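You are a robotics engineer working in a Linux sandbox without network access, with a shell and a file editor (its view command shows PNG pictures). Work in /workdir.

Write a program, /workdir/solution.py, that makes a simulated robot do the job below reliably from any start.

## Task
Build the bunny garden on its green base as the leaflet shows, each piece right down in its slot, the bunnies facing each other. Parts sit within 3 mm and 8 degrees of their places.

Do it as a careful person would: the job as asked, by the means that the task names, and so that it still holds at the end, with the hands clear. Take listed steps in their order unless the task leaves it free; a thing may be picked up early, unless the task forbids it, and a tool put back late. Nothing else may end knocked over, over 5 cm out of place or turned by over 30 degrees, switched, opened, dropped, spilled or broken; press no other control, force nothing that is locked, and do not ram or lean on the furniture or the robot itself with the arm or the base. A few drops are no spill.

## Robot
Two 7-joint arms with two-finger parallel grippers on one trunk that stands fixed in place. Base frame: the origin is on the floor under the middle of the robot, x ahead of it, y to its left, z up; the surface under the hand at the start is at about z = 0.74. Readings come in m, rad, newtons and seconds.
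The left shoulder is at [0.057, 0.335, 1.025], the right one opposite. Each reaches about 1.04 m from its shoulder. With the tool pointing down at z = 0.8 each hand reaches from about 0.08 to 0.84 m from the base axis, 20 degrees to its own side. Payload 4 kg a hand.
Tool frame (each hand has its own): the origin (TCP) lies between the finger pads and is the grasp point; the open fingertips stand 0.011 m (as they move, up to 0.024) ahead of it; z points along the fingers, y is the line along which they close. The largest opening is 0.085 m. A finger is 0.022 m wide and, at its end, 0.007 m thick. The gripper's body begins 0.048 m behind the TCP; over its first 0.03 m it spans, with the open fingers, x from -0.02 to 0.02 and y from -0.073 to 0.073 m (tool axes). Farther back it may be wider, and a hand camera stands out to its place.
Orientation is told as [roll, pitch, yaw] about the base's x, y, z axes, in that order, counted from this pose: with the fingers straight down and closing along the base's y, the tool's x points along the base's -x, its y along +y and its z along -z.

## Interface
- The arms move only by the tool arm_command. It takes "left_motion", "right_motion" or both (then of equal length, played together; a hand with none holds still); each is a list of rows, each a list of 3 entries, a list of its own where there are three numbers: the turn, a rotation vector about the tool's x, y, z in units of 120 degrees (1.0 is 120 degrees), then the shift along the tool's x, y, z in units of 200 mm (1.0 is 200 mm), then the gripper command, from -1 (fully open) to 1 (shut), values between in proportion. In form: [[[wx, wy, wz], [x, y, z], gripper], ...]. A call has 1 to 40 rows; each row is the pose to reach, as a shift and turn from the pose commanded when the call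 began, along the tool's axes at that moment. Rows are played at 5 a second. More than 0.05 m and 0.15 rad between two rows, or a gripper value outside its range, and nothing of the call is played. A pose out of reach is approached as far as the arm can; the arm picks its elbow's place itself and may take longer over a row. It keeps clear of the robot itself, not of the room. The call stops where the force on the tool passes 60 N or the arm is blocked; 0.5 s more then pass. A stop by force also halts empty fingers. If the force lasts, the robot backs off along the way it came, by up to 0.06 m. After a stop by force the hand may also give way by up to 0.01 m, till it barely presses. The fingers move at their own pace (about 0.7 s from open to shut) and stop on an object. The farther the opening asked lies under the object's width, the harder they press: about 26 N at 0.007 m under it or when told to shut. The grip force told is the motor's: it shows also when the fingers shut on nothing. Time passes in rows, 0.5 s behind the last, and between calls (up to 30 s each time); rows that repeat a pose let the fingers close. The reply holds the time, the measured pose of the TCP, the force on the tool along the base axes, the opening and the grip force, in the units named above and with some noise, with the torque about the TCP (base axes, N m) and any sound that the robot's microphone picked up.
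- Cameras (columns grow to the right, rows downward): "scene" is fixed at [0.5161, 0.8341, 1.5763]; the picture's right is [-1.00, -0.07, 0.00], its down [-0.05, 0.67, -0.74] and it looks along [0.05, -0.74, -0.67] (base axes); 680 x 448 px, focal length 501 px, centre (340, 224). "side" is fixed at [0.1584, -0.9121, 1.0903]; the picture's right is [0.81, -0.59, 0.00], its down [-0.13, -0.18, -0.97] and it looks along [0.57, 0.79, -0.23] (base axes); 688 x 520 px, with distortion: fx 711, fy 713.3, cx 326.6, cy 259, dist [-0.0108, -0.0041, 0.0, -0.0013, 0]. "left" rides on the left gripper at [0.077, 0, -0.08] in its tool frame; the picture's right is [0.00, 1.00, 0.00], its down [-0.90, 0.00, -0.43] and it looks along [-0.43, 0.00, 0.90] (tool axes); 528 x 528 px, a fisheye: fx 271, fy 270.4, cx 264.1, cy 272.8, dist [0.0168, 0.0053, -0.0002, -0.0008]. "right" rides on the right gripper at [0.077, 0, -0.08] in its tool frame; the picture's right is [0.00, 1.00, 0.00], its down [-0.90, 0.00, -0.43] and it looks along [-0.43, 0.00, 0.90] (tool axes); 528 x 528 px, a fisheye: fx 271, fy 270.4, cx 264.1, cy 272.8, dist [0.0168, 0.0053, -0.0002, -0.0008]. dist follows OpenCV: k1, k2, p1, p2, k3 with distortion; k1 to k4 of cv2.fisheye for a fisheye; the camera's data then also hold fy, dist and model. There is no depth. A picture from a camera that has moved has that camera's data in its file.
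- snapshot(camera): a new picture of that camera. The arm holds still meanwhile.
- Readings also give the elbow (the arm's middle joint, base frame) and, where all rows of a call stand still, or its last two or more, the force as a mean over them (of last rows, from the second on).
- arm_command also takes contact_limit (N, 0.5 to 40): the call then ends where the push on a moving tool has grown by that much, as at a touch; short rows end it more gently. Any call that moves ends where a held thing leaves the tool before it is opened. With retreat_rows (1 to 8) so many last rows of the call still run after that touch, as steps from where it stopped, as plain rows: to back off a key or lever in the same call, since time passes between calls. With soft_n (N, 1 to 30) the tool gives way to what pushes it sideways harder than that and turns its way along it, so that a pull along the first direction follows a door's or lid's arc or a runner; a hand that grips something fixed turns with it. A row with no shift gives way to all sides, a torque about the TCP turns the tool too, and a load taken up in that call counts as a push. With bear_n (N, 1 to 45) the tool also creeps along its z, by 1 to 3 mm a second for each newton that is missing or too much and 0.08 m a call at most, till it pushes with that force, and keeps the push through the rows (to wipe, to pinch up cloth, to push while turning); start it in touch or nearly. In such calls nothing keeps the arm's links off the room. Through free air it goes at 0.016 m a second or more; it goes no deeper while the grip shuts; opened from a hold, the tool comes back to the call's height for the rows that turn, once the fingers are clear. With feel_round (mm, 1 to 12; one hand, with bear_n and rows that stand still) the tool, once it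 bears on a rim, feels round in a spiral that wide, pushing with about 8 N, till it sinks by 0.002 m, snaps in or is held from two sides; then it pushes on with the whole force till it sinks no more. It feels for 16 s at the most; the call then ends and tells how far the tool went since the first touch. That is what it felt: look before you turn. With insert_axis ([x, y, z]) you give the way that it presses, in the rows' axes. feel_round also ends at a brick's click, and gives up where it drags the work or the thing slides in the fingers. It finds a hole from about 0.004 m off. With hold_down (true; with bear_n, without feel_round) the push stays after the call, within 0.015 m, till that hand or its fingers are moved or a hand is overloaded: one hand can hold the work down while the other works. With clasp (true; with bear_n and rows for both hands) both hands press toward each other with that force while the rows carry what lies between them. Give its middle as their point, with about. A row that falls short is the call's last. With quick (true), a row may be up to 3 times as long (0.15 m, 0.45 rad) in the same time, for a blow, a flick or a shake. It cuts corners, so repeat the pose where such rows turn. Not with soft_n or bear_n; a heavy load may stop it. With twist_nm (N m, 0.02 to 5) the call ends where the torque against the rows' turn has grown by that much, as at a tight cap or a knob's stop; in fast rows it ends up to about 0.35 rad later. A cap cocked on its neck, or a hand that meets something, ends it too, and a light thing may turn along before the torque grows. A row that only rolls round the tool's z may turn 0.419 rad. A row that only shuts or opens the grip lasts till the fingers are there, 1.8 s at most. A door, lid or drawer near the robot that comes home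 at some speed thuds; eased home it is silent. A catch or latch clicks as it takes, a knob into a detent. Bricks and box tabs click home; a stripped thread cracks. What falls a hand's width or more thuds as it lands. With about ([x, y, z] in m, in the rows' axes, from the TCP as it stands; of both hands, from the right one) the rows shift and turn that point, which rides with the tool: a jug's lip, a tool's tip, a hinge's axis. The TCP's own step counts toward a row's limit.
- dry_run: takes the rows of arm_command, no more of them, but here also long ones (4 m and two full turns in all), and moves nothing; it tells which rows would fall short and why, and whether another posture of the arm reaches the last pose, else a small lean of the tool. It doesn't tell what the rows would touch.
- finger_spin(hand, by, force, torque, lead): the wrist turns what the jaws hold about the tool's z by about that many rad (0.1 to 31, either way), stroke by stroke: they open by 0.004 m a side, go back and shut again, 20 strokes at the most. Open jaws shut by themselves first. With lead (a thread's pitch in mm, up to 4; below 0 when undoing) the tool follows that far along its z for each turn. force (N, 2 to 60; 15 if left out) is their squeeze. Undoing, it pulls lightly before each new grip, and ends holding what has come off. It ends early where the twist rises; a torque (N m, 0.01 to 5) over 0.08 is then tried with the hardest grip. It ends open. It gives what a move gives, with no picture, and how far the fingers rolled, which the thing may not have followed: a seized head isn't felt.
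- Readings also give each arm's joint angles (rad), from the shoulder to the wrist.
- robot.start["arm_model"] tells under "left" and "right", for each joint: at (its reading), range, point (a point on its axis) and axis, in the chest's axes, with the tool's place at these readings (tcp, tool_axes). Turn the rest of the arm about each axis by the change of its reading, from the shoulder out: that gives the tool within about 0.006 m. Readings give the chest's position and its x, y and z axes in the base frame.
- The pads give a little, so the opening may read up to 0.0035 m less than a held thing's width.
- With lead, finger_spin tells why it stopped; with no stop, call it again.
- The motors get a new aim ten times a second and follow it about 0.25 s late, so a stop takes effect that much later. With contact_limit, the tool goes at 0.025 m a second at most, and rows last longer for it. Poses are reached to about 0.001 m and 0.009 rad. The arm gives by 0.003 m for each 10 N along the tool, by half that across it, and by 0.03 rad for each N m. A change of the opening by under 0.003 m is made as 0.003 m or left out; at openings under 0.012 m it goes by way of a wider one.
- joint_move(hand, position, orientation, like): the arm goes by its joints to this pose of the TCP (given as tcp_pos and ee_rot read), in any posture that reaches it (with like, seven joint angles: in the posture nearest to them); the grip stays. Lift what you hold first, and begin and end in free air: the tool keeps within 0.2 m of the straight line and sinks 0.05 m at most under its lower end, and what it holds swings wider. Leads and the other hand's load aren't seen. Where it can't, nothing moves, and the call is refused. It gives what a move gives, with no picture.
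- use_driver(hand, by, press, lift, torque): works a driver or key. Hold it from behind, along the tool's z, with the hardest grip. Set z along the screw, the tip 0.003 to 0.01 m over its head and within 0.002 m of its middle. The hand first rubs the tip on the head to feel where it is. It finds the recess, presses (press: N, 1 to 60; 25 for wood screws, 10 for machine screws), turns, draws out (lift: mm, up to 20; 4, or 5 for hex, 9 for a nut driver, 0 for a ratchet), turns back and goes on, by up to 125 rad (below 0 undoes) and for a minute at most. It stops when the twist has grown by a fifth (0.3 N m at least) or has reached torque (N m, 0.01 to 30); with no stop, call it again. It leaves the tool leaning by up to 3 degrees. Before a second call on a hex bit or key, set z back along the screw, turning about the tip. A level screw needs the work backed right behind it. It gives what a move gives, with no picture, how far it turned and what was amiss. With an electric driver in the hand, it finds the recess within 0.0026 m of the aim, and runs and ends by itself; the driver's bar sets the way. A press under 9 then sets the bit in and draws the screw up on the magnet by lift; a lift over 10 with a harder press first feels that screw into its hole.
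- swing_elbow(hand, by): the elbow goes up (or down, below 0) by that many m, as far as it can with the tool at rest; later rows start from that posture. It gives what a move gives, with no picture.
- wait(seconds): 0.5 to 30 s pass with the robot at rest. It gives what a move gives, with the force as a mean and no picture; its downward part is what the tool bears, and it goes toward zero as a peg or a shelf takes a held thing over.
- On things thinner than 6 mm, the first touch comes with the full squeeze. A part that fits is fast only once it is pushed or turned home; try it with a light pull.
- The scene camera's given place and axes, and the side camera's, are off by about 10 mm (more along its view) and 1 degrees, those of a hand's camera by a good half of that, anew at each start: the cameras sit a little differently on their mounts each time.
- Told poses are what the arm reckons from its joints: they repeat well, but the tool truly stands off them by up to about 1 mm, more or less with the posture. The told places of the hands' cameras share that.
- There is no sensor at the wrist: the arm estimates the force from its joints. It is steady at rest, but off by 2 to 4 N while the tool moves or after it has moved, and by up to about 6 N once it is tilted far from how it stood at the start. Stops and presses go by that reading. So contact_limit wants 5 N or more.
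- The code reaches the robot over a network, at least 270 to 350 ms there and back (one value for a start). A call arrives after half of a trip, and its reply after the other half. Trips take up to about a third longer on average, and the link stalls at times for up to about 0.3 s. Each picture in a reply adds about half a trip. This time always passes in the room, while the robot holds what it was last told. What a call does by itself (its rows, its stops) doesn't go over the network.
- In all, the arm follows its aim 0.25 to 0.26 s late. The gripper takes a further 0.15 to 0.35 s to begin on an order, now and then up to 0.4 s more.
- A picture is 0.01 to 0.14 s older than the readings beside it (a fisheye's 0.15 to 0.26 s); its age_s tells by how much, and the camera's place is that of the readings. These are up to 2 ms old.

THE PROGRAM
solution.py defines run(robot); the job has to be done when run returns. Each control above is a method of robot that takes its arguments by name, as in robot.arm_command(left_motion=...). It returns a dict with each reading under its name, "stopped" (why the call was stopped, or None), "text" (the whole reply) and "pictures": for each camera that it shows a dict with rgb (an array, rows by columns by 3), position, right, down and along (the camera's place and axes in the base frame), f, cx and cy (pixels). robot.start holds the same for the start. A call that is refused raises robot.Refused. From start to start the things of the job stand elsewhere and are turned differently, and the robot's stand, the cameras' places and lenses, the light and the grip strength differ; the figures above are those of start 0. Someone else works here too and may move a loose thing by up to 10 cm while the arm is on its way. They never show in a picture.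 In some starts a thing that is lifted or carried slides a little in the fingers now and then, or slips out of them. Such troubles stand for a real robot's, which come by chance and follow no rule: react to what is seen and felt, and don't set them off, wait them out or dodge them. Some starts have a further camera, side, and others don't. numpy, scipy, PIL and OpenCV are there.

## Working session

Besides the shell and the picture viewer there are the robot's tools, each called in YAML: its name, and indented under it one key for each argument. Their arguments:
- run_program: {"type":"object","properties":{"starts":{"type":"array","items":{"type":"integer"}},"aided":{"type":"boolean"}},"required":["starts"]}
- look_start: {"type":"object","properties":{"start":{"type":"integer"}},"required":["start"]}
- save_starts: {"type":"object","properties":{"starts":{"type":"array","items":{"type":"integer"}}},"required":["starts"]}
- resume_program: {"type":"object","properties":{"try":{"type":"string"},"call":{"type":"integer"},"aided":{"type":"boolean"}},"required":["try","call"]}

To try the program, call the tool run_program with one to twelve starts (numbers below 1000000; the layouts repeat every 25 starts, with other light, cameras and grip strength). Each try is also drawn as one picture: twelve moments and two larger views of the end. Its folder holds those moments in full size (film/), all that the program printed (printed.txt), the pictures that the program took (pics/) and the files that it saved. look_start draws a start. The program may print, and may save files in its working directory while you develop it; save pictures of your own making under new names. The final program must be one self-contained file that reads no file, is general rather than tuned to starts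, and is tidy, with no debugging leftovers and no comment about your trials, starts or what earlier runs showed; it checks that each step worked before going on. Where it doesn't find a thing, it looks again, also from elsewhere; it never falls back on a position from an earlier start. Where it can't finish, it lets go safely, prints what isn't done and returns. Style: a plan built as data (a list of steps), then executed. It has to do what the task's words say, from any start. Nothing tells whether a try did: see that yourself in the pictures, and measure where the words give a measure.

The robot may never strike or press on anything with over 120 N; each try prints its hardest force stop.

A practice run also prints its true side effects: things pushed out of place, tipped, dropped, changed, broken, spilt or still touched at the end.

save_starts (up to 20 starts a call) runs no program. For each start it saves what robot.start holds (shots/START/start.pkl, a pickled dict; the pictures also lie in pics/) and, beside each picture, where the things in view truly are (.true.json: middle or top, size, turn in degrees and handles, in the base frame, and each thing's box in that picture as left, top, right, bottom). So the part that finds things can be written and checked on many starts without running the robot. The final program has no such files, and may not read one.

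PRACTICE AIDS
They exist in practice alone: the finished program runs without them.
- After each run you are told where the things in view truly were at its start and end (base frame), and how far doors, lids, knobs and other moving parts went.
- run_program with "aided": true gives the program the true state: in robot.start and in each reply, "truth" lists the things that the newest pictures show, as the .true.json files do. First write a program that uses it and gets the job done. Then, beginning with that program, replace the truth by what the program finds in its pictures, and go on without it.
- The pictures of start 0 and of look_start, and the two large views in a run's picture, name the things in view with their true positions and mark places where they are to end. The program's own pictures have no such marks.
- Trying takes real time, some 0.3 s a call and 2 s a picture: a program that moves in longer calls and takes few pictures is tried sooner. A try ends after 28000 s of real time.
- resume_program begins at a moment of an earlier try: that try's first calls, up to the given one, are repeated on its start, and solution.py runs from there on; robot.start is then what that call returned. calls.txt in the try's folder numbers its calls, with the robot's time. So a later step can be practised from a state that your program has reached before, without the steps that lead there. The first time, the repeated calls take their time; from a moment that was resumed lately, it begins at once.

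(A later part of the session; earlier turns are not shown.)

```bash
cd /workdir && sed -n 351,700p src/5_planner.py; cat src/6_arms.py
```

```text
        cost += self.obstacles.cost(np.linspace(tool, raised(side, tool, Thing(self.kind, inverse(grasp.tool))), 12), grasp.width) / 2
        best = Contact(place, tool, grasp.width, Z, np.inf)
        for (margin, extra), away in product(self.margins, (-tool[:3, 2], Z)):
            if cost + extra + 0.1 < best.cost:
                if self.kind in FLAT and not self.leaving and tilt_of(place) < 7 * DEG:
                    margin += abs(place[2, 1]) * (grasp.tool[2, 3] - 10 * MM)
                outside = within_reach(side, shifted(tool, STAND_OFF * away))
                tools = [*np.linspace(tool, outside, 6), *np.linspace(outside, raised(side, outside), 8)[1:]]
                opening = min(grasp.width + 2 * margin, OPEN)
                total = cost + extra + self.obstacles.cost(tools, opening)
                best = Contact(place, tool, opening, away, total) if total < best.cost else best
        return best

    def floor(self, grasp, estimates, limit):
        """A cost that no contact with this grasp stays under."""
        for index in np.argsort(estimates):
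            if estimates[index] >= limit - 0.2:
                break
            limit = min(limit, estimates[index] + sum(self.at(grasp, index)[1:]))
        return limit

    def best(self, side, grasp, estimates, limit):
        """The cheapest contact for a grasp under a limit of cost."""
        best = None
        for index in np.argsort(estimates):
            if estimates[index] >= limit:
                break
            tool, cost, tight = self.at(grasp, index)
            if estimates[index] + cost + tight < limit:
                contact = self.contact(side, grasp, self.poses[index], tool, estimates[index] + cost)
                if contact.cost < limit:
                    best, limit = contact, contact.cost - 0.2
        return best


@dataclass(eq=False)
class Transfer:
    side: str
    piece: Thing
    grasp: Grasp
    pick: Contact
    drop: Contact = None

    @property
    def cost(self):
        return self.grasp.cost + self.pick.cost + (self.drop.cost if self.drop else 0)


def plan_transfer(piece, grasps, goals, things, limit):
    """The cheapest way to move a piece to one of the goals (pose, cost) with one grasp, if there is any."""
    if not goals:
        return None
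    others = [thing for thing in things if thing is not piece]
    sources = leanings(piece.pose, 6 if piece.kind in FLAT and tilt_of(piece.pose) < 5 * DEG else 0)
    picks, drops = Ends(piece.kind, sources, others, False), Ends(piece.kind, goals, others, True)
    options = [(grasp.cost + first.min() + second.min(), side, grasp, first, second) for side in SIDES
               for grasp, first, second in zip(grasps, picks.estimates(side, grasps), drops.estimates(side, grasps))]
    best = None
    for estimate, side, grasp, first, second in sorted(options, key=lambda option: option[0]):
        if estimate >= limit:
            break
        floor = drops.floor(grasp, second, limit - grasp.cost - first.min())
        pick = picks.best(side, grasp, first, limit - grasp.cost - floor - 0.01)
        drop = pick and drops.best(side, grasp, second, limit - grasp.cost - pick.cost)
        if drop:
            best = Transfer(side, piece, grasp, pick, drop)
            limit = best.cost - 0.2
    return best


def plan_drop(side, grasp, kind, goals, things):
    """The cheapest way to leave a piece that a hand already holds."""
    drops = goals and Ends(kind, goals, things, True)
    return drops.best(side, grasp, drops.estimates(side, [grasp])[0], HOPELESS) if drops else None


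def ranked(ends, grasps, sides=SIDES):
    """Estimated cost, side, grasp and the estimates for each pose, the cheapest first."""
    options = [(grasp.cost + row.min(), side, grasp, row) for side in sides for grasp, row in zip(grasps, ends.estimates(side, grasps))]
    return sorted(options, key=lambda option: option[0])


def cheapest(ends, grasps, limit, enough):
    """The side, grasp and contact of least cost under a limit, if any; the search ends at one that is cheap enough."""
    best = None
    for estimate, side, grasp, row in ranked(ends, grasps):
        if estimate >= limit or limit < enough:
            break
        contact = ends.best(side, grasp, row, limit - grasp.cost)
        if contact:
            best, limit = (side, grasp, contact), grasp.cost + contact.cost - 0.2
    return best


def in_the_way(piece, things):
    """The fewest neighbours that have to go before the fingers can get at a piece."""
    def within_grasp(removed):
        ends = Ends(piece.kind, [(piece.pose, 0)], [thing for thing in things if thing not in (piece, *removed)], False)
        return cheapest(ends, grasps_of(piece.kind) + spare_grasps_of(piece.kind), EASY, EASY)

    removed = [thing for thing in things if thing.kind not in FIXTURES and 0 < np.linalg.norm(thing.middle - piece.middle) < 0.13]
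    if not within_grasp(removed):
        return []
    for thing in sorted(removed, key=lambda thing: -thing.shape.radius):
        fewer = [other for other in removed if other is not thing]
        removed = fewer if within_grasp(fewer) else removed
    return removed


def plan_press(place, things, tools):
    """The side and the tool pose for pressing a bunny down, if any; tools are the present poses of the arms on offer."""
    obstacles, options = Obstacles(things), []
    for side, press in product(tools, presses()):
        tool = place @ press.tool
        cost = press.cost + strain(side, tool) + apart(tool, tools[side])[1]
        if cost < np.inf:
            outside = within_reach(side, shifted(tool, 1.3 * STAND_OFF * Z))
            way = [*np.linspace(tool, outside, 8), *np.linspace(outside, raised(side, outside), 8)]
            options.append((cost + obstacles.cost(way, press.width + 8 * MM), side, tool))
    cost, side, tool = min(options, key=lambda option: option[0], default=(np.inf, None, None))
    return (side, tool) if cost < np.inf else None


def hands_apart(first, second):
    """The room between two hands on one piece, while either comes or goes with open fingers."""
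    if np.linalg.norm(carry(first.tool, -0.13 * Z) - carry(second.tool, -0.13 * Z)) < 0.1:
        return 0
    hands = [hand_shape(round((grasp.width + 2 * HANDOVER_MARGIN) / MM)) for grasp in (first, second)]
    steps = [pose(back * Z) @ inverse(first.tool) @ second.tool @ pose(-out * Z) for back, out in ((0, 0), (0.02, 0), (0, 0.02))]
    return min(min(hands[0].nearest(carry(step, hands[1].wires), AMPLE), hands[1].nearest(carry(inverse(step), hands[0].wires), AMPLE))
               for step in steps)


class Relay:
    """Plans how one hand passes a piece to the other in the air, so that it can go to one of the goals."""

    def __init__(self, kind, goals, things, spots):
        self.kind, self.things, self.drops, self.known = kind, things, Ends(kind, goals, things, True), {}
        self.takers = {side: ranked(self.drops, grasps_of(kind), [side]) for side in SIDES}
        self.places = np.array([pose(np.r_[spot[:2], TRAVEL_Z + 0.07] - turn @ SHAPES[kind].middle, turn)
                                for spot in spots for turn in Rotation.random(1500, random_state=0).as_matrix()])

    def drop_cost(self, side, grasp, row):
        if (side, grasp) not in self.known:
            drop = self.drops.best(side, grasp, row, HOPELESS)
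            self.known[side, grasp] = grasp.cost + drop.cost if drop else np.inf
        return self.known[side, grasp]

    def effort(self, side, grasp):
        tools = self.places @ grasp.tool
        return strain(side, tools) + 4 * (1 + tools[:, 2, 2]) ** 2

    def meeting(self, giver, held, limit=HOPELESS):
        """The cost, the piece's pose and the other hand's grasp of the best handover from this grasp, if there is any."""
        best, giving = None, self.effort(giver, held)
        for estimate, taker, grasp, row in self.takers[OTHER_SIDE[giver]]:
            if estimate >= limit or best and limit < EASY:
                break
            cost = self.drop_cost(taker, grasp, row) if held.tool[:3, 2] @ grasp.tool[:3, 2] < 0.8 else np.inf
            room = hands_apart(held, grasp) / AMPLE if cost < limit else 0
            costs = cost + 10 * (1 - room) + giving + self.effort(taker, grasp) if room > 0.4 else []
            for index in [index for index in np.argsort(costs)[:40] if costs[index] < limit]:
                first, second = skeleton(giver, self.places[index] @ held.tool), skeleton(taker, self.places[index] @ grasp.tool)
                gap = cKDTree(first[:-2]).query(second[:-2])[0].min()
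                total = costs[index] + 6 * ramp(gap, 0.3, 0.2) + 10 * ramp(SIDES[giver] * (second - first)[-5, 1], -0.25, 0)
                if gap > 0.2 and total < limit:
                    best, limit = (total, self.places[index], grasp), total - 0.2
        return best

    def pick(self, piece):
        """A cheap way to get the piece into a hand from which the other can take it, if there is any."""
        picks, best, limit = Ends(self.kind, [(piece.pose, 0)], self.things, False), None, HOPELESS
        for estimate, side, grasp, row in ranked(picks, grasps_of(self.kind) + spare_grasps_of(self.kind)):
            if estimate >= limit - EASY:
                break
            contact = picks.best(side, grasp, row, limit - grasp.cost)
            meeting = contact and self.meeting(side, grasp, limit - grasp.cost - contact.cost)
            if meeting:
                best, limit = Transfer(side, piece, grasp, contact), grasp.cost + contact.cost + meeting[0] - 1
        return best


def free_spots(things, area, count):
    """Points on the table or the tray with room all round, within easy reach."""
    points, inside = np.insert(GRID[area > 0.06][::7], 2, TABLE_Z, axis=1), area[area > 0.06][::7]
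    points[:, 2] = support_height(points, things)
    taken = np.vstack([carry(thing.pose, thing.shape.cloud) for thing in things if thing.kind != 'tray'])
    room = cKDTree(taken[:, :2]).query(points[:, :2])[0]
    for step in circle(0, 0, 0.035, 8):
        room[support_height(points + np.r_[step, 0], things) != points[:, 2]] = 0
    costs = np.hypot(points[:, 0] - 0.6, 0.5 * (np.abs(points[:, 1]) - 0.15))
    costs += 4 * np.maximum(0.08 - room, 0) + np.maximum(0.14 - inside, 0)
    chosen = []
    for point in points[room > 0.04][np.argsort(costs[room > 0.04])]:
        if len(chosen) < count and all(np.linalg.norm(point - other) > 0.09 for other in chosen):
            chosen.append(point)
    return chosen


def settled(kind, rotation):
    """The nearest rotation at which a piece rests on a level top."""
    shape = SHAPES[kind]
    faces = ConvexHull(shape.corners - shape.cloud.mean(0)).equations
    face = faces[np.argmax(faces[:, 3] - (faces[:, :3] @ rotation[2] > -0.8))]
    return spin(turn_between(rotation @ face[:3], -Z)) @ rotation


def resting_places(kind, things, area, rotation=None):
    """Poses at which a piece can be set down meanwhile: upright, or lying much as with this rotation."""
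    if kind in FLAT and rotation is None:
        slots = [rack.pose @ slot for rack in things if rack.kind == 'rack'
                 for owner, slot in RACK_SLOTS if owner in (kind, 'fence')]
        return [slot for slot in slots if all(apart(slot, thing.pose)[0] > 0.02 for thing in things if thing.kind in FLAT)]
    yaws = [0] if kind in ROUND and rotation is None else np.arange(0, 360, 30) * DEG
    rotation = np.eye(3) if rotation is None or rotation[2, 2] == 1 else settled(kind, rotation)
    low = (SHAPES[kind].corners @ rotation[2]).min()
    return [pose(spot - low * Z, spin(Z * yaw) @ rotation) for spot in free_spots(things, area, 4) for yaw in yaws]


def by_way_of(kind, rests, goals, things):
    """The rests as goals, each with the cost of going on from there."""
    if not rests or not goals:
        return []
    grasps, drops, costed = grasps_of(kind), Ends(kind, goals, things, True), []
    later = {side: drops.estimates(side, grasps) for side in SIDES}

    @lru_cache(maxsize=None)
    def onward(side, index):
        drop = drops.best(side, grasps[index], later[side][index], HOPELESS - DETOUR)
        return grasps[index].cost + drop.cost if drop else np.inf

    for rest in rests:
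        picks, best = Ends(kind, [(rest, 0)], things, False), np.inf
        limit = min([HOPELESS - DETOUR] + [cost + 2 for _, cost in costed])
        options = [(grasps[index].cost + row.min() + later[side][index].min(), side, index, row)
                   for side in SIDES for index, row in enumerate(picks.estimates(side, grasps))]
        for estimate, side, index, row in sorted(options, key=lambda option: option[0]):
            if estimate >= limit:
                break
            room = limit - estimate + row.min()
            if picks.floor(grasps[index], row, room) < room:
                pick = picks.best(side, grasps[index], row, limit - onward(side, index))
                if pick:
                    best = pick.cost + onward(side, index)
                    limit = best - 1
        costed += [(rest, DETOUR + best)] if best < np.inf else []
    return costed


# ---------------------------------------------------------------- where the base should lie

def hardship(place, seats, order, fixtures, limit):
    """For each seat in turn, by how much it is hard to fill with the base at a pose; ends where their sum is past a limit."""
    excess = np.zeros(len(seats))
    built = [Thing(kind, place @ seat) for kind, seat in seats]
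    for index in order:
        kind, things = built[index].kind, [Thing('base', place), *fixtures, *built[:index]]
        best = cheapest(Ends(kind, seat_goals(kind, built[index].pose), things, True), grasps_of(kind), 2 * EASY, EASY - 2)
        excess[index] = max((best[1].cost + best[2].cost if best else 2 * EASY) - EASY + 1.5, 0)
        if excess.sum() >= limit:
            break
    return excess


def plan_haul(base, goal, things):
    """The cheapest way to pinch the base and slide it to a pose, if nothing is in its way."""
    others = [thing for thing in things if thing is not base]
    around = np.vstack([carry(thing.pose, thing.shape.cloud) for thing in others
                        if support_height(thing.middle[None], [base])[0] == TABLE_Z])
    obstacles, best = Obstacles(others), None
    least = min(base.shape.nearest(carry(inverse(base.pose), around), AMPLE), 8 * MM)
    for (width, middle), lean in product(WEBS, (0, -12 * DEG, 12 * DEG)):
        tip = np.r_[middle, 12] * MM + PAD * abs(np.sin(lean)) * Z
        for grasp, side in product(pinches(tip, spin(Y * lean) @ -Z, Y, width, 20 * lean ** 2), SIDES):
            path = np.array([blend(base.pose @ grasp.tool, goal @ grasp.tool, share) for share in np.linspace(0, 1, 6)])
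            cost = strain(side, path).max()
            if cost + grasp.cost < (best.cost if best else EASY) and all(
                    base.shape.nearest(carry(grasp.tool @ inverse(tool), around), AMPLE) > least - MM for tool in path):
                ways = [step for end in path[[0, -1]] for step in np.linspace(end, raised(side, end), 8)]
                cost += obstacles.cost([*path, *ways], grasp.width + 10 * MM)
                if cost + grasp.cost < (best.cost if best else EASY):
                    best = Transfer(side, base, grasp, Contact(base.pose, path[0], grasp.width + 10 * MM, Z, cost),
                                    Contact(goal, path[-1], grasp.width + 10 * MM, Z, 0))
    return best


def ease_base(base, origin, seats, open_seats, things):
    """A haul that brings all open seats within reach and keeps the base near its origin; None if it lies well enough."""
    fixtures = [thing for thing in things if thing.kind in FIXTURES[1:]]
    excess = hardship(base.pose, seats, open_seats, fixtures, np.inf)
    order, best, limit = sorted(open_seats, key=lambda index: -excess[index]), None, excess.sum() - 2
    log('hardship', np.round(excess, 1))  # DEV
    shifts = [(-0.04, 0), (-0.03, -0.025), (-0.03, 0.025), (-0.02, 0), (0, -0.03), (0, 0.03), (0, 0)]
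    for turn, shift in product((0, -10, 10, -20, 20), shifts):
        goal = flat_pose(*origin[:2, 3] + shift, base.pose[2, 3], yaw_of(origin) + turn * DEG)
        haul = plan_haul(base, goal, things) if limit > 0 else None
        total = hardship(goal, seats, order, fixtures, limit).sum() if haul else np.inf
        if total < limit:
            best, limit = haul, total - 0.6
    return best


# ---------------------------------------------------------------- a second view

CAMERA, BEST_SIGHT = np.array([0.077, 0, -0.08]), unit(np.array([-0.27, 0, 1]))


def skeleton(side, tool):
    """Points along an arm from its shoulder to its hand; the last five begin at the wrist."""
    wrist = wrist_of(tool)
    elbow = wrist - FOREARM * forearm_of(side, wrist)
    return np.vstack([np.linspace(shoulder_of(side), elbow, 8), np.linspace(elbow, wrist, 7), np.linspace(wrist, carry(tool, -0.1 * Z), 5)])


def viewpoint(side, start, worker, tools, held, gripper, things, reachable):
    """The pose from which a free hand best sees what the worker's own camera can't tell of the piece in its gripper."""
    own, options = unit(held.middle - carry(gripper.pose, CAMERA)), []
    headings = np.arange(-30, 151, 15) * DEG * -SIDES[side]
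    for heading, distance, lean, roll in product(headings, (0.17, 0.22, 0.28), (15, 30, 45), range(-120, 181, 60)):
        position = held.middle - distance * np.array([np.cos(heading), np.sin(heading), 0])
        view = raised(side, leaning_tool(position, heading, lean * DEG, roll * DEG))
        sight = held.middle - carry(view, CAMERA)
        aside = np.arccos(unit(sight) @ view[:3, :3] @ BEST_SIGHT)
        slant = (unit(sight) @ own) ** 2 if held.kind in ROUND + BUNNIES else -abs(unit(sight * (X + Y)) @ gripper.pose[:3, 1])
        options.append((0.5 * strain(side, view) + 8 * aside ** 2 + 12 * np.linalg.norm(sight) + 6 * slant
                        + 20 * (unit(sight)[2] + 0.55) ** 2, view))
    hand, obstacles, best, least = hand_shape(85), Obstacles(things), None, np.inf
    busy = cKDTree(np.vstack([skeleton(worker, tool) for tool in tools]))
    points = carry(held.pose, held.shape.cloud[::len(held.shape.cloud) // 60])
    for cost, view in sorted(options, key=lambda option: option[0]):
        if cost >= least:
            break
        cost += 8 * np.mean(cast(carry(view, CAMERA), points, [*things, gripper])[0] > 0)
        path = [crossing(side, start, view, None)(share) for share in (0.6, 0.8, 1)] if cost < least else []
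        if path and all(busy.query(skeleton(side, step))[0].min() > 0.17
                        and all(hand.nearest(carry(inverse(tool) @ step, hand.wires), 0.04) > 0.03 for tool in tools) for step in path):
            cost += obstacles.cost(path, 0.085)
            best, least = (view, cost - 0.2) if cost < least and reachable(view) else (best, least)
    return best


# ---------------------------------------------------------------- the arms

TOUCH, GUARD = 6.0, 10.0
HOME_POSTURE = [-0.4, 0.1, 0.0, 1.8, 0.0, 1.25, 0.35]


class Mishap(Exception):
    """Something did not go as planned."""


class Doubt(Mishap):
    """A thing is not seen where it is thought to be."""


class Arm:
    """One arm with its gripper and camera; aim is the pose last commanded, load a thing in the tool frame."""

    def __init__(self, robot, side):
        self.robot, self.side, self.reading = robot, side, robot.start
        self.aim, self.opening = self.tool, OPEN
        self.tool_in_camera = inverse(told_camera(robot.start['pictures'][side])) @ self.tool
        self.mount, self.load, self.width = np.eye(4), None, 0.0
        self.home = leaning_tool((0.42, 0.47 * SIDES[side], 1.03), 0, 0)

    @property
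    def tool(self):
        rotation = Rotation.from_euler('xyz', self.reading[f'{self.side}_ee_rot']).as_matrix()
        return pose(self.reading[f'{self.side}_tcp_pos'], rotation @ np.diag([-1.0, 1, -1]))

    @property
    def gap(self):
        return self.reading[f'{self.side}_finger_gap']

    @property
    def grasp(self):
        return Grasp(inverse(self.load.pose), self.width, 0)

    @property
    def held(self):
        """The load, if any, as a list of things in the base frame."""
        return [Thing(self.load.kind, self.tool @ self.load.pose)] if self.load else []

    def rows(self, poses):
        steps = [inverse(self.aim) @ tool for tool in poses]
        grip = float(np.clip(1 - 2 * self.opening / OPEN, -1, 1))
        return {f'{self.side}_motion': [[(spin_of(step[:3, :3]) / (120 * DEG)).tolist(), (step[:3, 3] / 0.2).tolist(), grip]
                                        for step in steps]}

    def command(self, control, **arguments):
        try:
            self.reading = control(**arguments)
        except self.robot.Refused as refusal:
            raise Mishap(f'the robot refused a move: {refusal}') from refusal
        if self.load and (abs(self.gap - self.width) > 4 * MM or 'left the tool' in (self.reading['stopped'] or '')):
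            load, self.load, self.aim = self.load, None, self.tool
            self.grip(SHUT)
            self.load, self.width = load if self.gap > 1.5 * MM else None, self.gap
            raise Mishap(f'the {load.kind} {"turned in" if self.load else "slipped out of"} the fingers')

    def play(self, poses, **options):
        """Moves through the poses, and tells whether the last was reached."""
        for first in range(0, len(poses), 40):
            part = poses[first:first + 40]
            self.command(self.robot.arm_command, **self.rows(part), **options)
            distance, angle = apart(self.tool, part[-1])
            if self.reading['stopped'] or distance > 5 * MM or angle > 3 * DEG:
                self.aim = self.tool
                return False
            self.aim = part[-1]
        return True

    def aim_for(self, target):
        """The pose to command so that the measured pose comes to the target."""
        return target @ inverse(self.tool) @ self.aim

    def line(self, target, step=0.012, **options):
        start, end = self.aim, self.aim_for(target)
        return self.play(sampled(lambda share: within_reach(self.side, blend(start, end, share), 0.733), step, 0.07), **options)

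    def settle(self, target, points):
        """Comes to a near pose from above, anew till these points in the tool frame stand where they should."""
        for _ in range(4):
            end = self.aim_for(target)
            above = turned(shifted(end, 3 * MM * Z), DEG * Z, end[:3, 3])
            if not self.play(sampled(partial(blend, self.aim, above), 0.008, 0.07) + [end, end]):
                raise Mishap('a hand met something on its way down')
            errors = carry(self.tool, points) - carry(target, points)
            log('     settle', np.round(np.abs(errors).max(0) / MM, 1))  # DEV
            if np.hypot(errors[:, 0], errors[:, 1]).max() < 0.65 * MM:
                break

    def rise(self):
        if lowest_point(self.aim, self.load) < TRAVEL_Z - 3 * MM:
            self.line(raised(self.side, self.tool, self.load), 0.022)

    def unwind(self):
        """Goes home by the joints, into the posture that the planning counts on."""
        if self.tool[2, 3] < 0.95:
            self.line(within_reach(self.side, shifted(self.tool, (0.98 - self.tool[2, 3]) * Z)), 0.022)
        self.command(self.robot.joint_move, hand=self.side, position=self.home[:3, 3].tolist(), orientation=[0, 0, np.pi],
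                     like=HOME_POSTURE)
        self.aim = self.tool

    def way_to(self, target):
        end = raised(self.side, target, self.load)
        return sampled(crossing(self.side, self.aim, end, self.load), 0.045, 0.14) + [end]

    def can_travel(self, target):
        with suppress(self.robot.Refused):
            return 'fall short' not in self.robot.dry_run(**self.rows(self.way_to(target)[-40:]))['text']
        return False

    def travel(self, target, opening=None):
        """Goes up, and across to the raised pose over the target."""
        self.rise()
        self.opening = self.opening if opening is None else opening
        if not self.play(self.way_to(target)) and not self.play(self.way_to(target)):
            if not self.load:
                self.unwind()
            if self.load or not self.play(self.way_to(target)):
                raise Mishap('an arm could not go its way')

    def carry_over(self, target, things, extra=0.0):
        """Takes the load to over the target, no higher than the things on the way ask for."""
        way = low_way(self.side, self.aim, target, self.load, things, extra)
        if not self.play(sampled(partial(blend, self.aim, way[0]), 0.02, 0.07) + way[1:]):
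            self.travel(target)

    def lower(self, target):
        """Comes down among the things, feeling for any touch."""
        if not (self.line(target, 0.005, contact_limit=GUARD) or self.line(target, 0.005, contact_limit=TOUCH)):
            raise Mishap('a hand met something on its way down')

    def grip(self, opening):
        self.opening = opening
        self.play([self.aim] * 2)

    def park(self):
        if apart(self.aim, self.home)[0] > 0.02:
            self.travel(self.home)

    def look(self):
        picture = self.robot.snapshot(camera=self.side)['pictures'][self.side]
        return Shot(picture, told_camera(picture) @ self.tool_in_camera, self.gap, self.mount)
```

```bash
cd /workdir && sed -n 1,290p src/7_job.py
```

```text
# ---------------------------------------------------------------- the job

@dataclass(eq=False)
class Step:
    """A piece to be set into its seat, a pose in the frame of the base; with no seat, the one near a point is set aside."""
    name: str
    kind: str
    seat: np.ndarray
    near: np.ndarray = None


def aside(piece):
    return Step(f'setting the {piece.kind} aside', piece.kind, None, piece.middle)


def seat(x, y, yaw=0, height=0):
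    return flat_pose(x * MM, y * MM, BASE_HEIGHT - SLOT_DEPTH + height * MM, yaw * DEG)


def make_plan():
    """The steps of the leaflet in their order."""
    steps = [Step('door wall', 'door', seat(-58, 1)), Step('window wall', 'window', seat(-58, 47)),
             Step('roof', 'roof', seat(-58, 24, height=80)),
             Step('green tree', 'green tree', seat(62, 25)), Step('pink tree', 'pink tree', seat(62, 25, 90)),
             Step('egg', 'egg', seat(6, 21)),
             Step('black bunny', 'black bunny', seat(-50, -30, 180)), Step('beige bunny', 'beige bunny', seat(68, -55))]
    fences = {'back left': (-55, 75), 'back right': (55, 75), 'left': (-116, 11, 90), 'right': (116, 11, 90)}
    steps += [Step(f'{where} fence', 'fence', seat(*place)) for where, place in fences.items()]
    return steps + [Step(f'carrot {k + 1}', 'carrot', seat(x, -65)) for k, x in enumerate((-90, -57, -24, 9))]


# TCP, heading, lean and roll of the left hand's views; the right hand's are their mirror image.
SURVEY = [((0.62, 0.44, 0.96), 0, 15, 0), ((0.54, 0.27, 0.96), 0, 22, 0), ((0.64, 0.17, 0.96), -15, 15, 60),
          ((0.62, 0.06, 0.92), -30, 12, 90), ((0.57, -0.02, 0.92), -30, 15, 0), ((0.60, 0.02, 0.92), -30, 12, -90),
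          ((0.62, 0.27, 0.97), 0, 15, -70)]
SURVEY_SHIFTS = [(0, 0, 0), (0.03, 0.08, -0.01), (-0.07, -0.05, 0.03)]
# Shift toward the camera's side, lean and roll of the views around a point.
AROUND = [(0.05, 10, -85), (0.04, 8, 0), (-0.17, 18, 0), (0.05, 10, 85)]
# Offsets (mm, in the piece's frame) that are tried in turn when a piece lands on the rim of its slot.
NUDGES = np.vstack([np.zeros((2, 2)), circle(0, 0, 0.9, 4)[[0, 2, 1, 3]], circle(0, 0, 1.7, 8)[[0, 4, 2, 6, 1, 5, 3, 7]]])
MOST_MOVES, MOST_LOOKS, MOST_SURVEYS = 12, 70, 9


class Builder:
    """Carries out the steps with both arms."""

    def __init__(self, robot, plan):
        self.plan, self.arms = plan, {side: Arm(robot, side) for side in SIDES}
        self.scene = Scene([(step.kind, step.seat) for step in plan])
        self.arm, self.surveys, self.calibrated = self.arms['right'], 0, set()
        self.step, self.errands, self.moves, self.bad_grip = None, [], Counter(), False
        self.unsure, self.focus, self.trusted = True, None, []
        self.base_origin = self.base_approved = None

    @property
    def helper(self):
        return self.arms[OTHER_SIDE[self.arm.side]]

    def use(self, side):
        """Takes the other arm out of the way."""
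        for arm in self.arms.values():
            if arm.side != side:
                arm.park()
        self.arm = self.arms[side]
        return self.arm

    # ------------------------------------------------------------ looking

    def survey(self):
        """Looks over the whole table with both hands, each time from other places."""
        shots, shift = [], SURVEY_SHIFTS[self.surveys % len(SURVEY_SHIFTS)]
        self.surveys += 1
        for side, sign in SIDES.items():
            arm, own = self.use(side), []
            for position, heading, lean, roll in SURVEY:
                view = leaning_tool(np.add(position, shift) * (1, sign, 1), sign * heading * DEG, lean * DEG, sign * roll * DEG)
                arm.travel(view, None if arm.load else OPEN)
                own.append(arm.look())
            mount = None if side in self.calibrated else calibrate(own)
            if mount is not None:
                arm.mount = mount
                self.calibrated.add(side)
                log('mount', side, np.round(mount[:3, 3] / MM, 1), np.round(spin_of(mount[:3, :3]) * 1000, 1))  # DEV
            shots += own if side in self.calibrated else []
        if shots:
            self.scene.update(shots)
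        log_scene(self)  # DEV

    def look_around(self, point):
        """Looks at a point from four sides."""
        side = self.arm.side if self.arm.load or point[1] * SIDES[self.arm.side] > -0.08 else 'left' if point[1] > 0 else 'right'
        arm, shots, way = self.use(side), [], point - shoulder_of(side)
        for offset, lean, roll in AROUND[::1 if wrist_angles(side, arm.aim)[1] < 0 else -1]:
            view = leaning_tool(np.r_[point[:2], TRAVEL_Z + 0.02], np.arctan2(way[1], way[0]), lean * DEG, roll * DEG)
            view = shifted(view, offset * view[:3, 0] * (X + Y))
            view[0, 3] = np.clip(view[0, 3], 0.58 if arm.load else 0.5, 0.72)
            arm.travel(view, None if arm.load else OPEN)
            shots.append(arm.look())
        self.scene.update(shots)
        log_scene(self)  # DEV

    def take_stock(self):
        """Looks again where something went wrong, and farther afield while anything is lacking."""
        if self.focus is not None:
            self.look_around(self.focus)
        self.focus = None
        for _ in SURVEY_SHIFTS[:MOST_SURVEYS - self.surveys]:
            if len(self.calibrated) < 2 or any(self.scene.lacking(kind) for kind in COUNTS if kind not in FIXTURES[1:]):
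                self.survey()
        if len(self.calibrated) < 2 or not self.scene.one('base'):
            raise Mishap('the base cannot be made out')
        self.unsure = False

    def question(self, things):
        """Has these things looked at anew, unless that was just done."""
        things = [thing for thing in things if thing not in self.trusted]
        if things:
            self.focus, self.trusted = things[0].middle, self.trusted + things
            raise Doubt(f'the {things[0].kind} is not where it was')

    def checked_look(self):
        """A picture that shows everything where it is thought to be."""
        shot = self.arm.look()
        self.question(self.scene.doubted(shot, self.arm.held))
        return shot

    # ------------------------------------------------------------ planning

    def seated(self, step, within=3.2 * MM, turned_by=6 * DEG):
        """The piece that sits in a step's seat as it should."""
        base = self.scene.one('base')
        for piece in self.scene.all(step.kind) if base else ():
            distance, angle = error_from(base.pose @ step.seat, piece)
            if distance < within and angle < turned_by:
                return piece
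        return None

    def undone(self):
        return [step for step in self.plan if not self.seated(step)]

    def on_base(self, kind):
        return [piece for piece in self.scene.all(kind) if support_height(piece.middle[None], self.scene.all('base'))[0] > TABLE_Z]

    def next_step(self):
        """The first step that isn't done and may still be tried, unless a piece has to be set aside first."""
        self.errands = [errand for errand in self.errands if self.moves[errand.name] < MOST_MOVES and self.candidates(errand)]
        undone = self.undone()
        for step in self.errands + undone:
            riders = [aside(rider) for kind, lower in RIDES_ON.items() if step.kind in lower for rider in self.on_base(kind)]
            unsupported = step in undone and any(other.kind in RIDES_ON.get(step.kind, ()) for other in undone)
            if not unsupported and all(self.moves[task.name] < MOST_MOVES for task in [*riders, step]):
                return riders[0] if riders else step
        return None

    def candidates(self, step):
        """The pieces that a step may take; one that is astray on the base goes first."""
        if step.seat is None:
            return [piece for piece in self.scene.all(step.kind) if np.linalg.norm(piece.middle - step.near) < 0.015]
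        free = [piece for piece in self.scene.all(step.kind) if all(self.seated(other) is not piece for other in self.plan)]
        return [piece for piece in self.on_base(step.kind) if piece in free] or free

    def destinations(self, step, piece):
        """Lists of goals for a piece: its seat, places where it can stand meanwhile, and places where it can lie."""
        kind, others = step.kind, [thing for thing in self.scene.things if thing is not piece]
        goals = [] if step.seat is None else seat_goals(kind, self.scene.one('base').pose @ step.seat)
        yield goals
        rests = resting_places(kind, others, self.scene.area)
        upright = by_way_of(kind, rests, goals, others) if goals else [(rest, 0) for rest in rests]
        yield upright
        lying = kind not in FLAT and tilt_of(piece.pose) > 30 * DEG
        rests = resting_places(kind, others, self.scene.area, piece.pose[:3, :3]) if lying else []
        yield upright + [(rest, DETOUR + cost / 2) for rest, cost in by_way_of(kind, rests, goals + upright, others)]

    def relay(self, step, piece):
        """The planner for passing a piece from hand to hand; at worst it goes to any place where it can stand."""
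        others = [thing for thing in self.scene.things if thing is not piece]
        goals = [*chain(*self.destinations(step, piece)), *((rest, 2 * EASY) for rest in resting_places(step.kind, others, self.scene.area))]
        spots = free_spots(others, self.scene.area, 3)
        if not goals or not spots:
            raise Mishap(f'there is no room for the {step.kind}')
        return Relay(step.kind, goals, others, spots)

    def choose_transfer(self, step):
        """The next move of a piece for a step, and the goals that it is made for."""
        best, limit, pieces = None, HOPELESS, self.candidates(step)
        if not pieces:
            raise Mishap(f'no {step.kind} was found')
        for stage, lists in enumerate(zip(*[self.destinations(step, piece) for piece in pieces])):
            grasps = grasps_of(step.kind) + (spare_grasps_of(step.kind) if stage == 2 and step.kind not in FLAT else [])
            for piece, goals in zip(pieces, lists):
                transfer = plan_transfer(piece, grasps, goals, self.scene.things, limit)
                if transfer:
                    best, limit = (transfer, goals), transfer.cost - 0.2
            if limit < EASY * (1 + 1.3 * stage):
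                break
        for piece in pieces:
            transfer = None if best else self.relay(step, piece).pick(piece)
            best = (transfer, []) if transfer else best
        if best is None:
            self.focus, hindering = pieces[0].middle, in_the_way(pieces[0], self.scene.things)
            self.errands = [aside(piece) for piece in hindering + pieces[:1]] if hindering else []
            raise Mishap(f'no way was found to take the {step.kind}')
        return best

    def choose_drop(self, step, goals):
        """Where and how the hand is to leave its piece; None if the other hand has to take it."""
        arm = self.arm
        for options in () if by_edges(step.kind, arm.grasp) else chain([goals], islice(self.destinations(step, *arm.held), 2)):
            drop = plan_drop(arm.side, arm.grasp, step.kind, options, self.scene.things)
            if drop:
                return drop
        return None

    # ------------------------------------------------------------ moving pieces

    def close_in(self, arm, transfer, prior, hiders=()):
        """From just outside a thing: looks at it once more, moves in and grips it."""
        piece, pick, outside = transfer.piece, transfer.pick, arm.tool
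        fit = refine(piece, [arm.look()], [*self.scene.things, *hiders], prior)
        shift = Thing(piece.kind, fit.pose).middle - piece.middle
        turn = spin_of(fit.pose[:3, :3] @ piece.pose[:3, :3].T)
        log('   seen', round(fit.support, 2), int(fit.length), np.round(shift / MM, 1), np.round(turn / DEG, 1), versus(piece.kind, fit.pose))  # DEV
        self.question([piece] if fit.support < GONE and fit.length > 60 and not hiders else [])
        if np.linalg.norm(shift) > 5 * MM or np.linalg.norm(turn) > 10 * DEG:
            raise Mishap(f'the {piece.kind} is not where it was')
        if not hiders:
            shift, turn = shift * (X + Y), turn * Z if tilt_of(piece.pose) < 4 * DEG or by_edges(piece.kind, transfer.grasp) else turn
        tool = shifted(turned(pick.tool, turn, piece.middle), shift - by_edges(piece.kind, transfer.grasp) * 0.8 * MM * Z)
        arm.line(shifted(tool, 0.7 * STAND_OFF * pick.away))
        arm.line(tool, 0.003, contact_limit=TOUCH)
        missed = apart(arm.tool, tool)[0] > 3 * MM
        if not missed:
            arm.grip(SHUT)
            missed = not -4 * MM < arm.gap - transfer.grasp.width < 2.5 * MM
        log('   grip', round(arm.gap / MM, 1), np.round((arm.tool - tool)[:3, 3] / MM, 1))  # DEV
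        if missed:
            arm.grip(pick.opening)
            arm.line(outside, 0.008)
            raise Mishap(f'the fingers did not get hold of the {piece.kind}')

    def take_hold(self, transfer):
        arm, piece, pick = self.use(transfer.side), transfer.piece, transfer.pick
        log('PICK', piece.kind, describe(transfer))  # DEV
        self.focus = piece.middle
        outside = within_reach(arm.side, shifted(pick.tool, STAND_OFF * pick.away))
        arm.travel(outside, pick.opening)
        self.checked_look()
        arm.lower(outside)
        standing = belief((1.5, 1.5, 0.5), (1, 1, 1 if piece.kind in FLAT else 4))
        self.close_in(arm, transfer, standing if tilt_of(piece.pose) < 4 * DEG else belief((2, 2, 0.5), (2, 2, 4)))

    def pick(self, transfer):
        self.take_hold(transfer)
        arm, piece, pick = self.arm, transfer.piece, transfer.pick
        self.scene.things.remove(piece)
        arm.load, arm.width, self.scene.held = Thing(piece.kind, inverse(pick.tool) @ pick.place), transfer.grasp.width, piece.kind
        in_slot = piece.kind in FLAT and tilt_of(pick.place) < 15 * DEG
        arm.line(shifted(arm.tool, 0.02 * (pick.place[:3, 2] if in_slot else Z)), 0.006)

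    def hand_over(self, step):
        """Has the other hand take the piece in the air, with a grasp that can set it down."""
        giver, taker, held = self.arm, self.helper, self.arm.grasp
        meeting = self.relay(step, *giver.held).meeting(giver.side, held)
        if not meeting:
            raise Mishap(f'no way was found to set the {step.kind} down')
        _, place, grasp = meeting
        log('HANDOVER', np.round(place[:3, 3], 3), np.round(grasp.tool[:3, 3] / MM), np.round((place @ held.tool)[:3, 2], 2), np.round((place @ grasp.tool)[:3, 2], 2), np.round(wrist_angles(giver.side, place @ held.tool), 1), np.round(wrist_angles(taker.side, place @ grasp.tool), 1))  # DEV
        taker.park()
        giver.travel(place @ held.tool)
        self.see_load([giver.look()])
        if self.has_slid(held):
            return
        piece, = giver.held
        tool = piece.pose @ grasp.tool
        pick = Contact(piece.pose, tool, grasp.width + 2 * HANDOVER_MARGIN, -tool[:3, 2], 0)
        try:
            taker.travel(shifted(tool, 3 * STAND_OFF * pick.away), pick.opening)
            taker.lower(shifted(tool, STAND_OFF * pick.away))
            self.close_in(taker, Transfer(taker.side, piece, grasp, pick), belief(1.5, 2), [giver.look().hand])
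        except Mishap:
            taker.line(shifted(taker.tool, 2 * STAND_OFF * pick.away))
            raise
        taker.load, taker.width, giver.load, self.arm = Thing(step.kind, inverse(grasp.tool)), grasp.width, None, taker
        giver.grip(held.width + 2 * HANDOVER_MARGIN)
        giver.line(giver.tool @ pose(-2 * STAND_OFF * Z))
        giver.park()

    def place_base(self):
```

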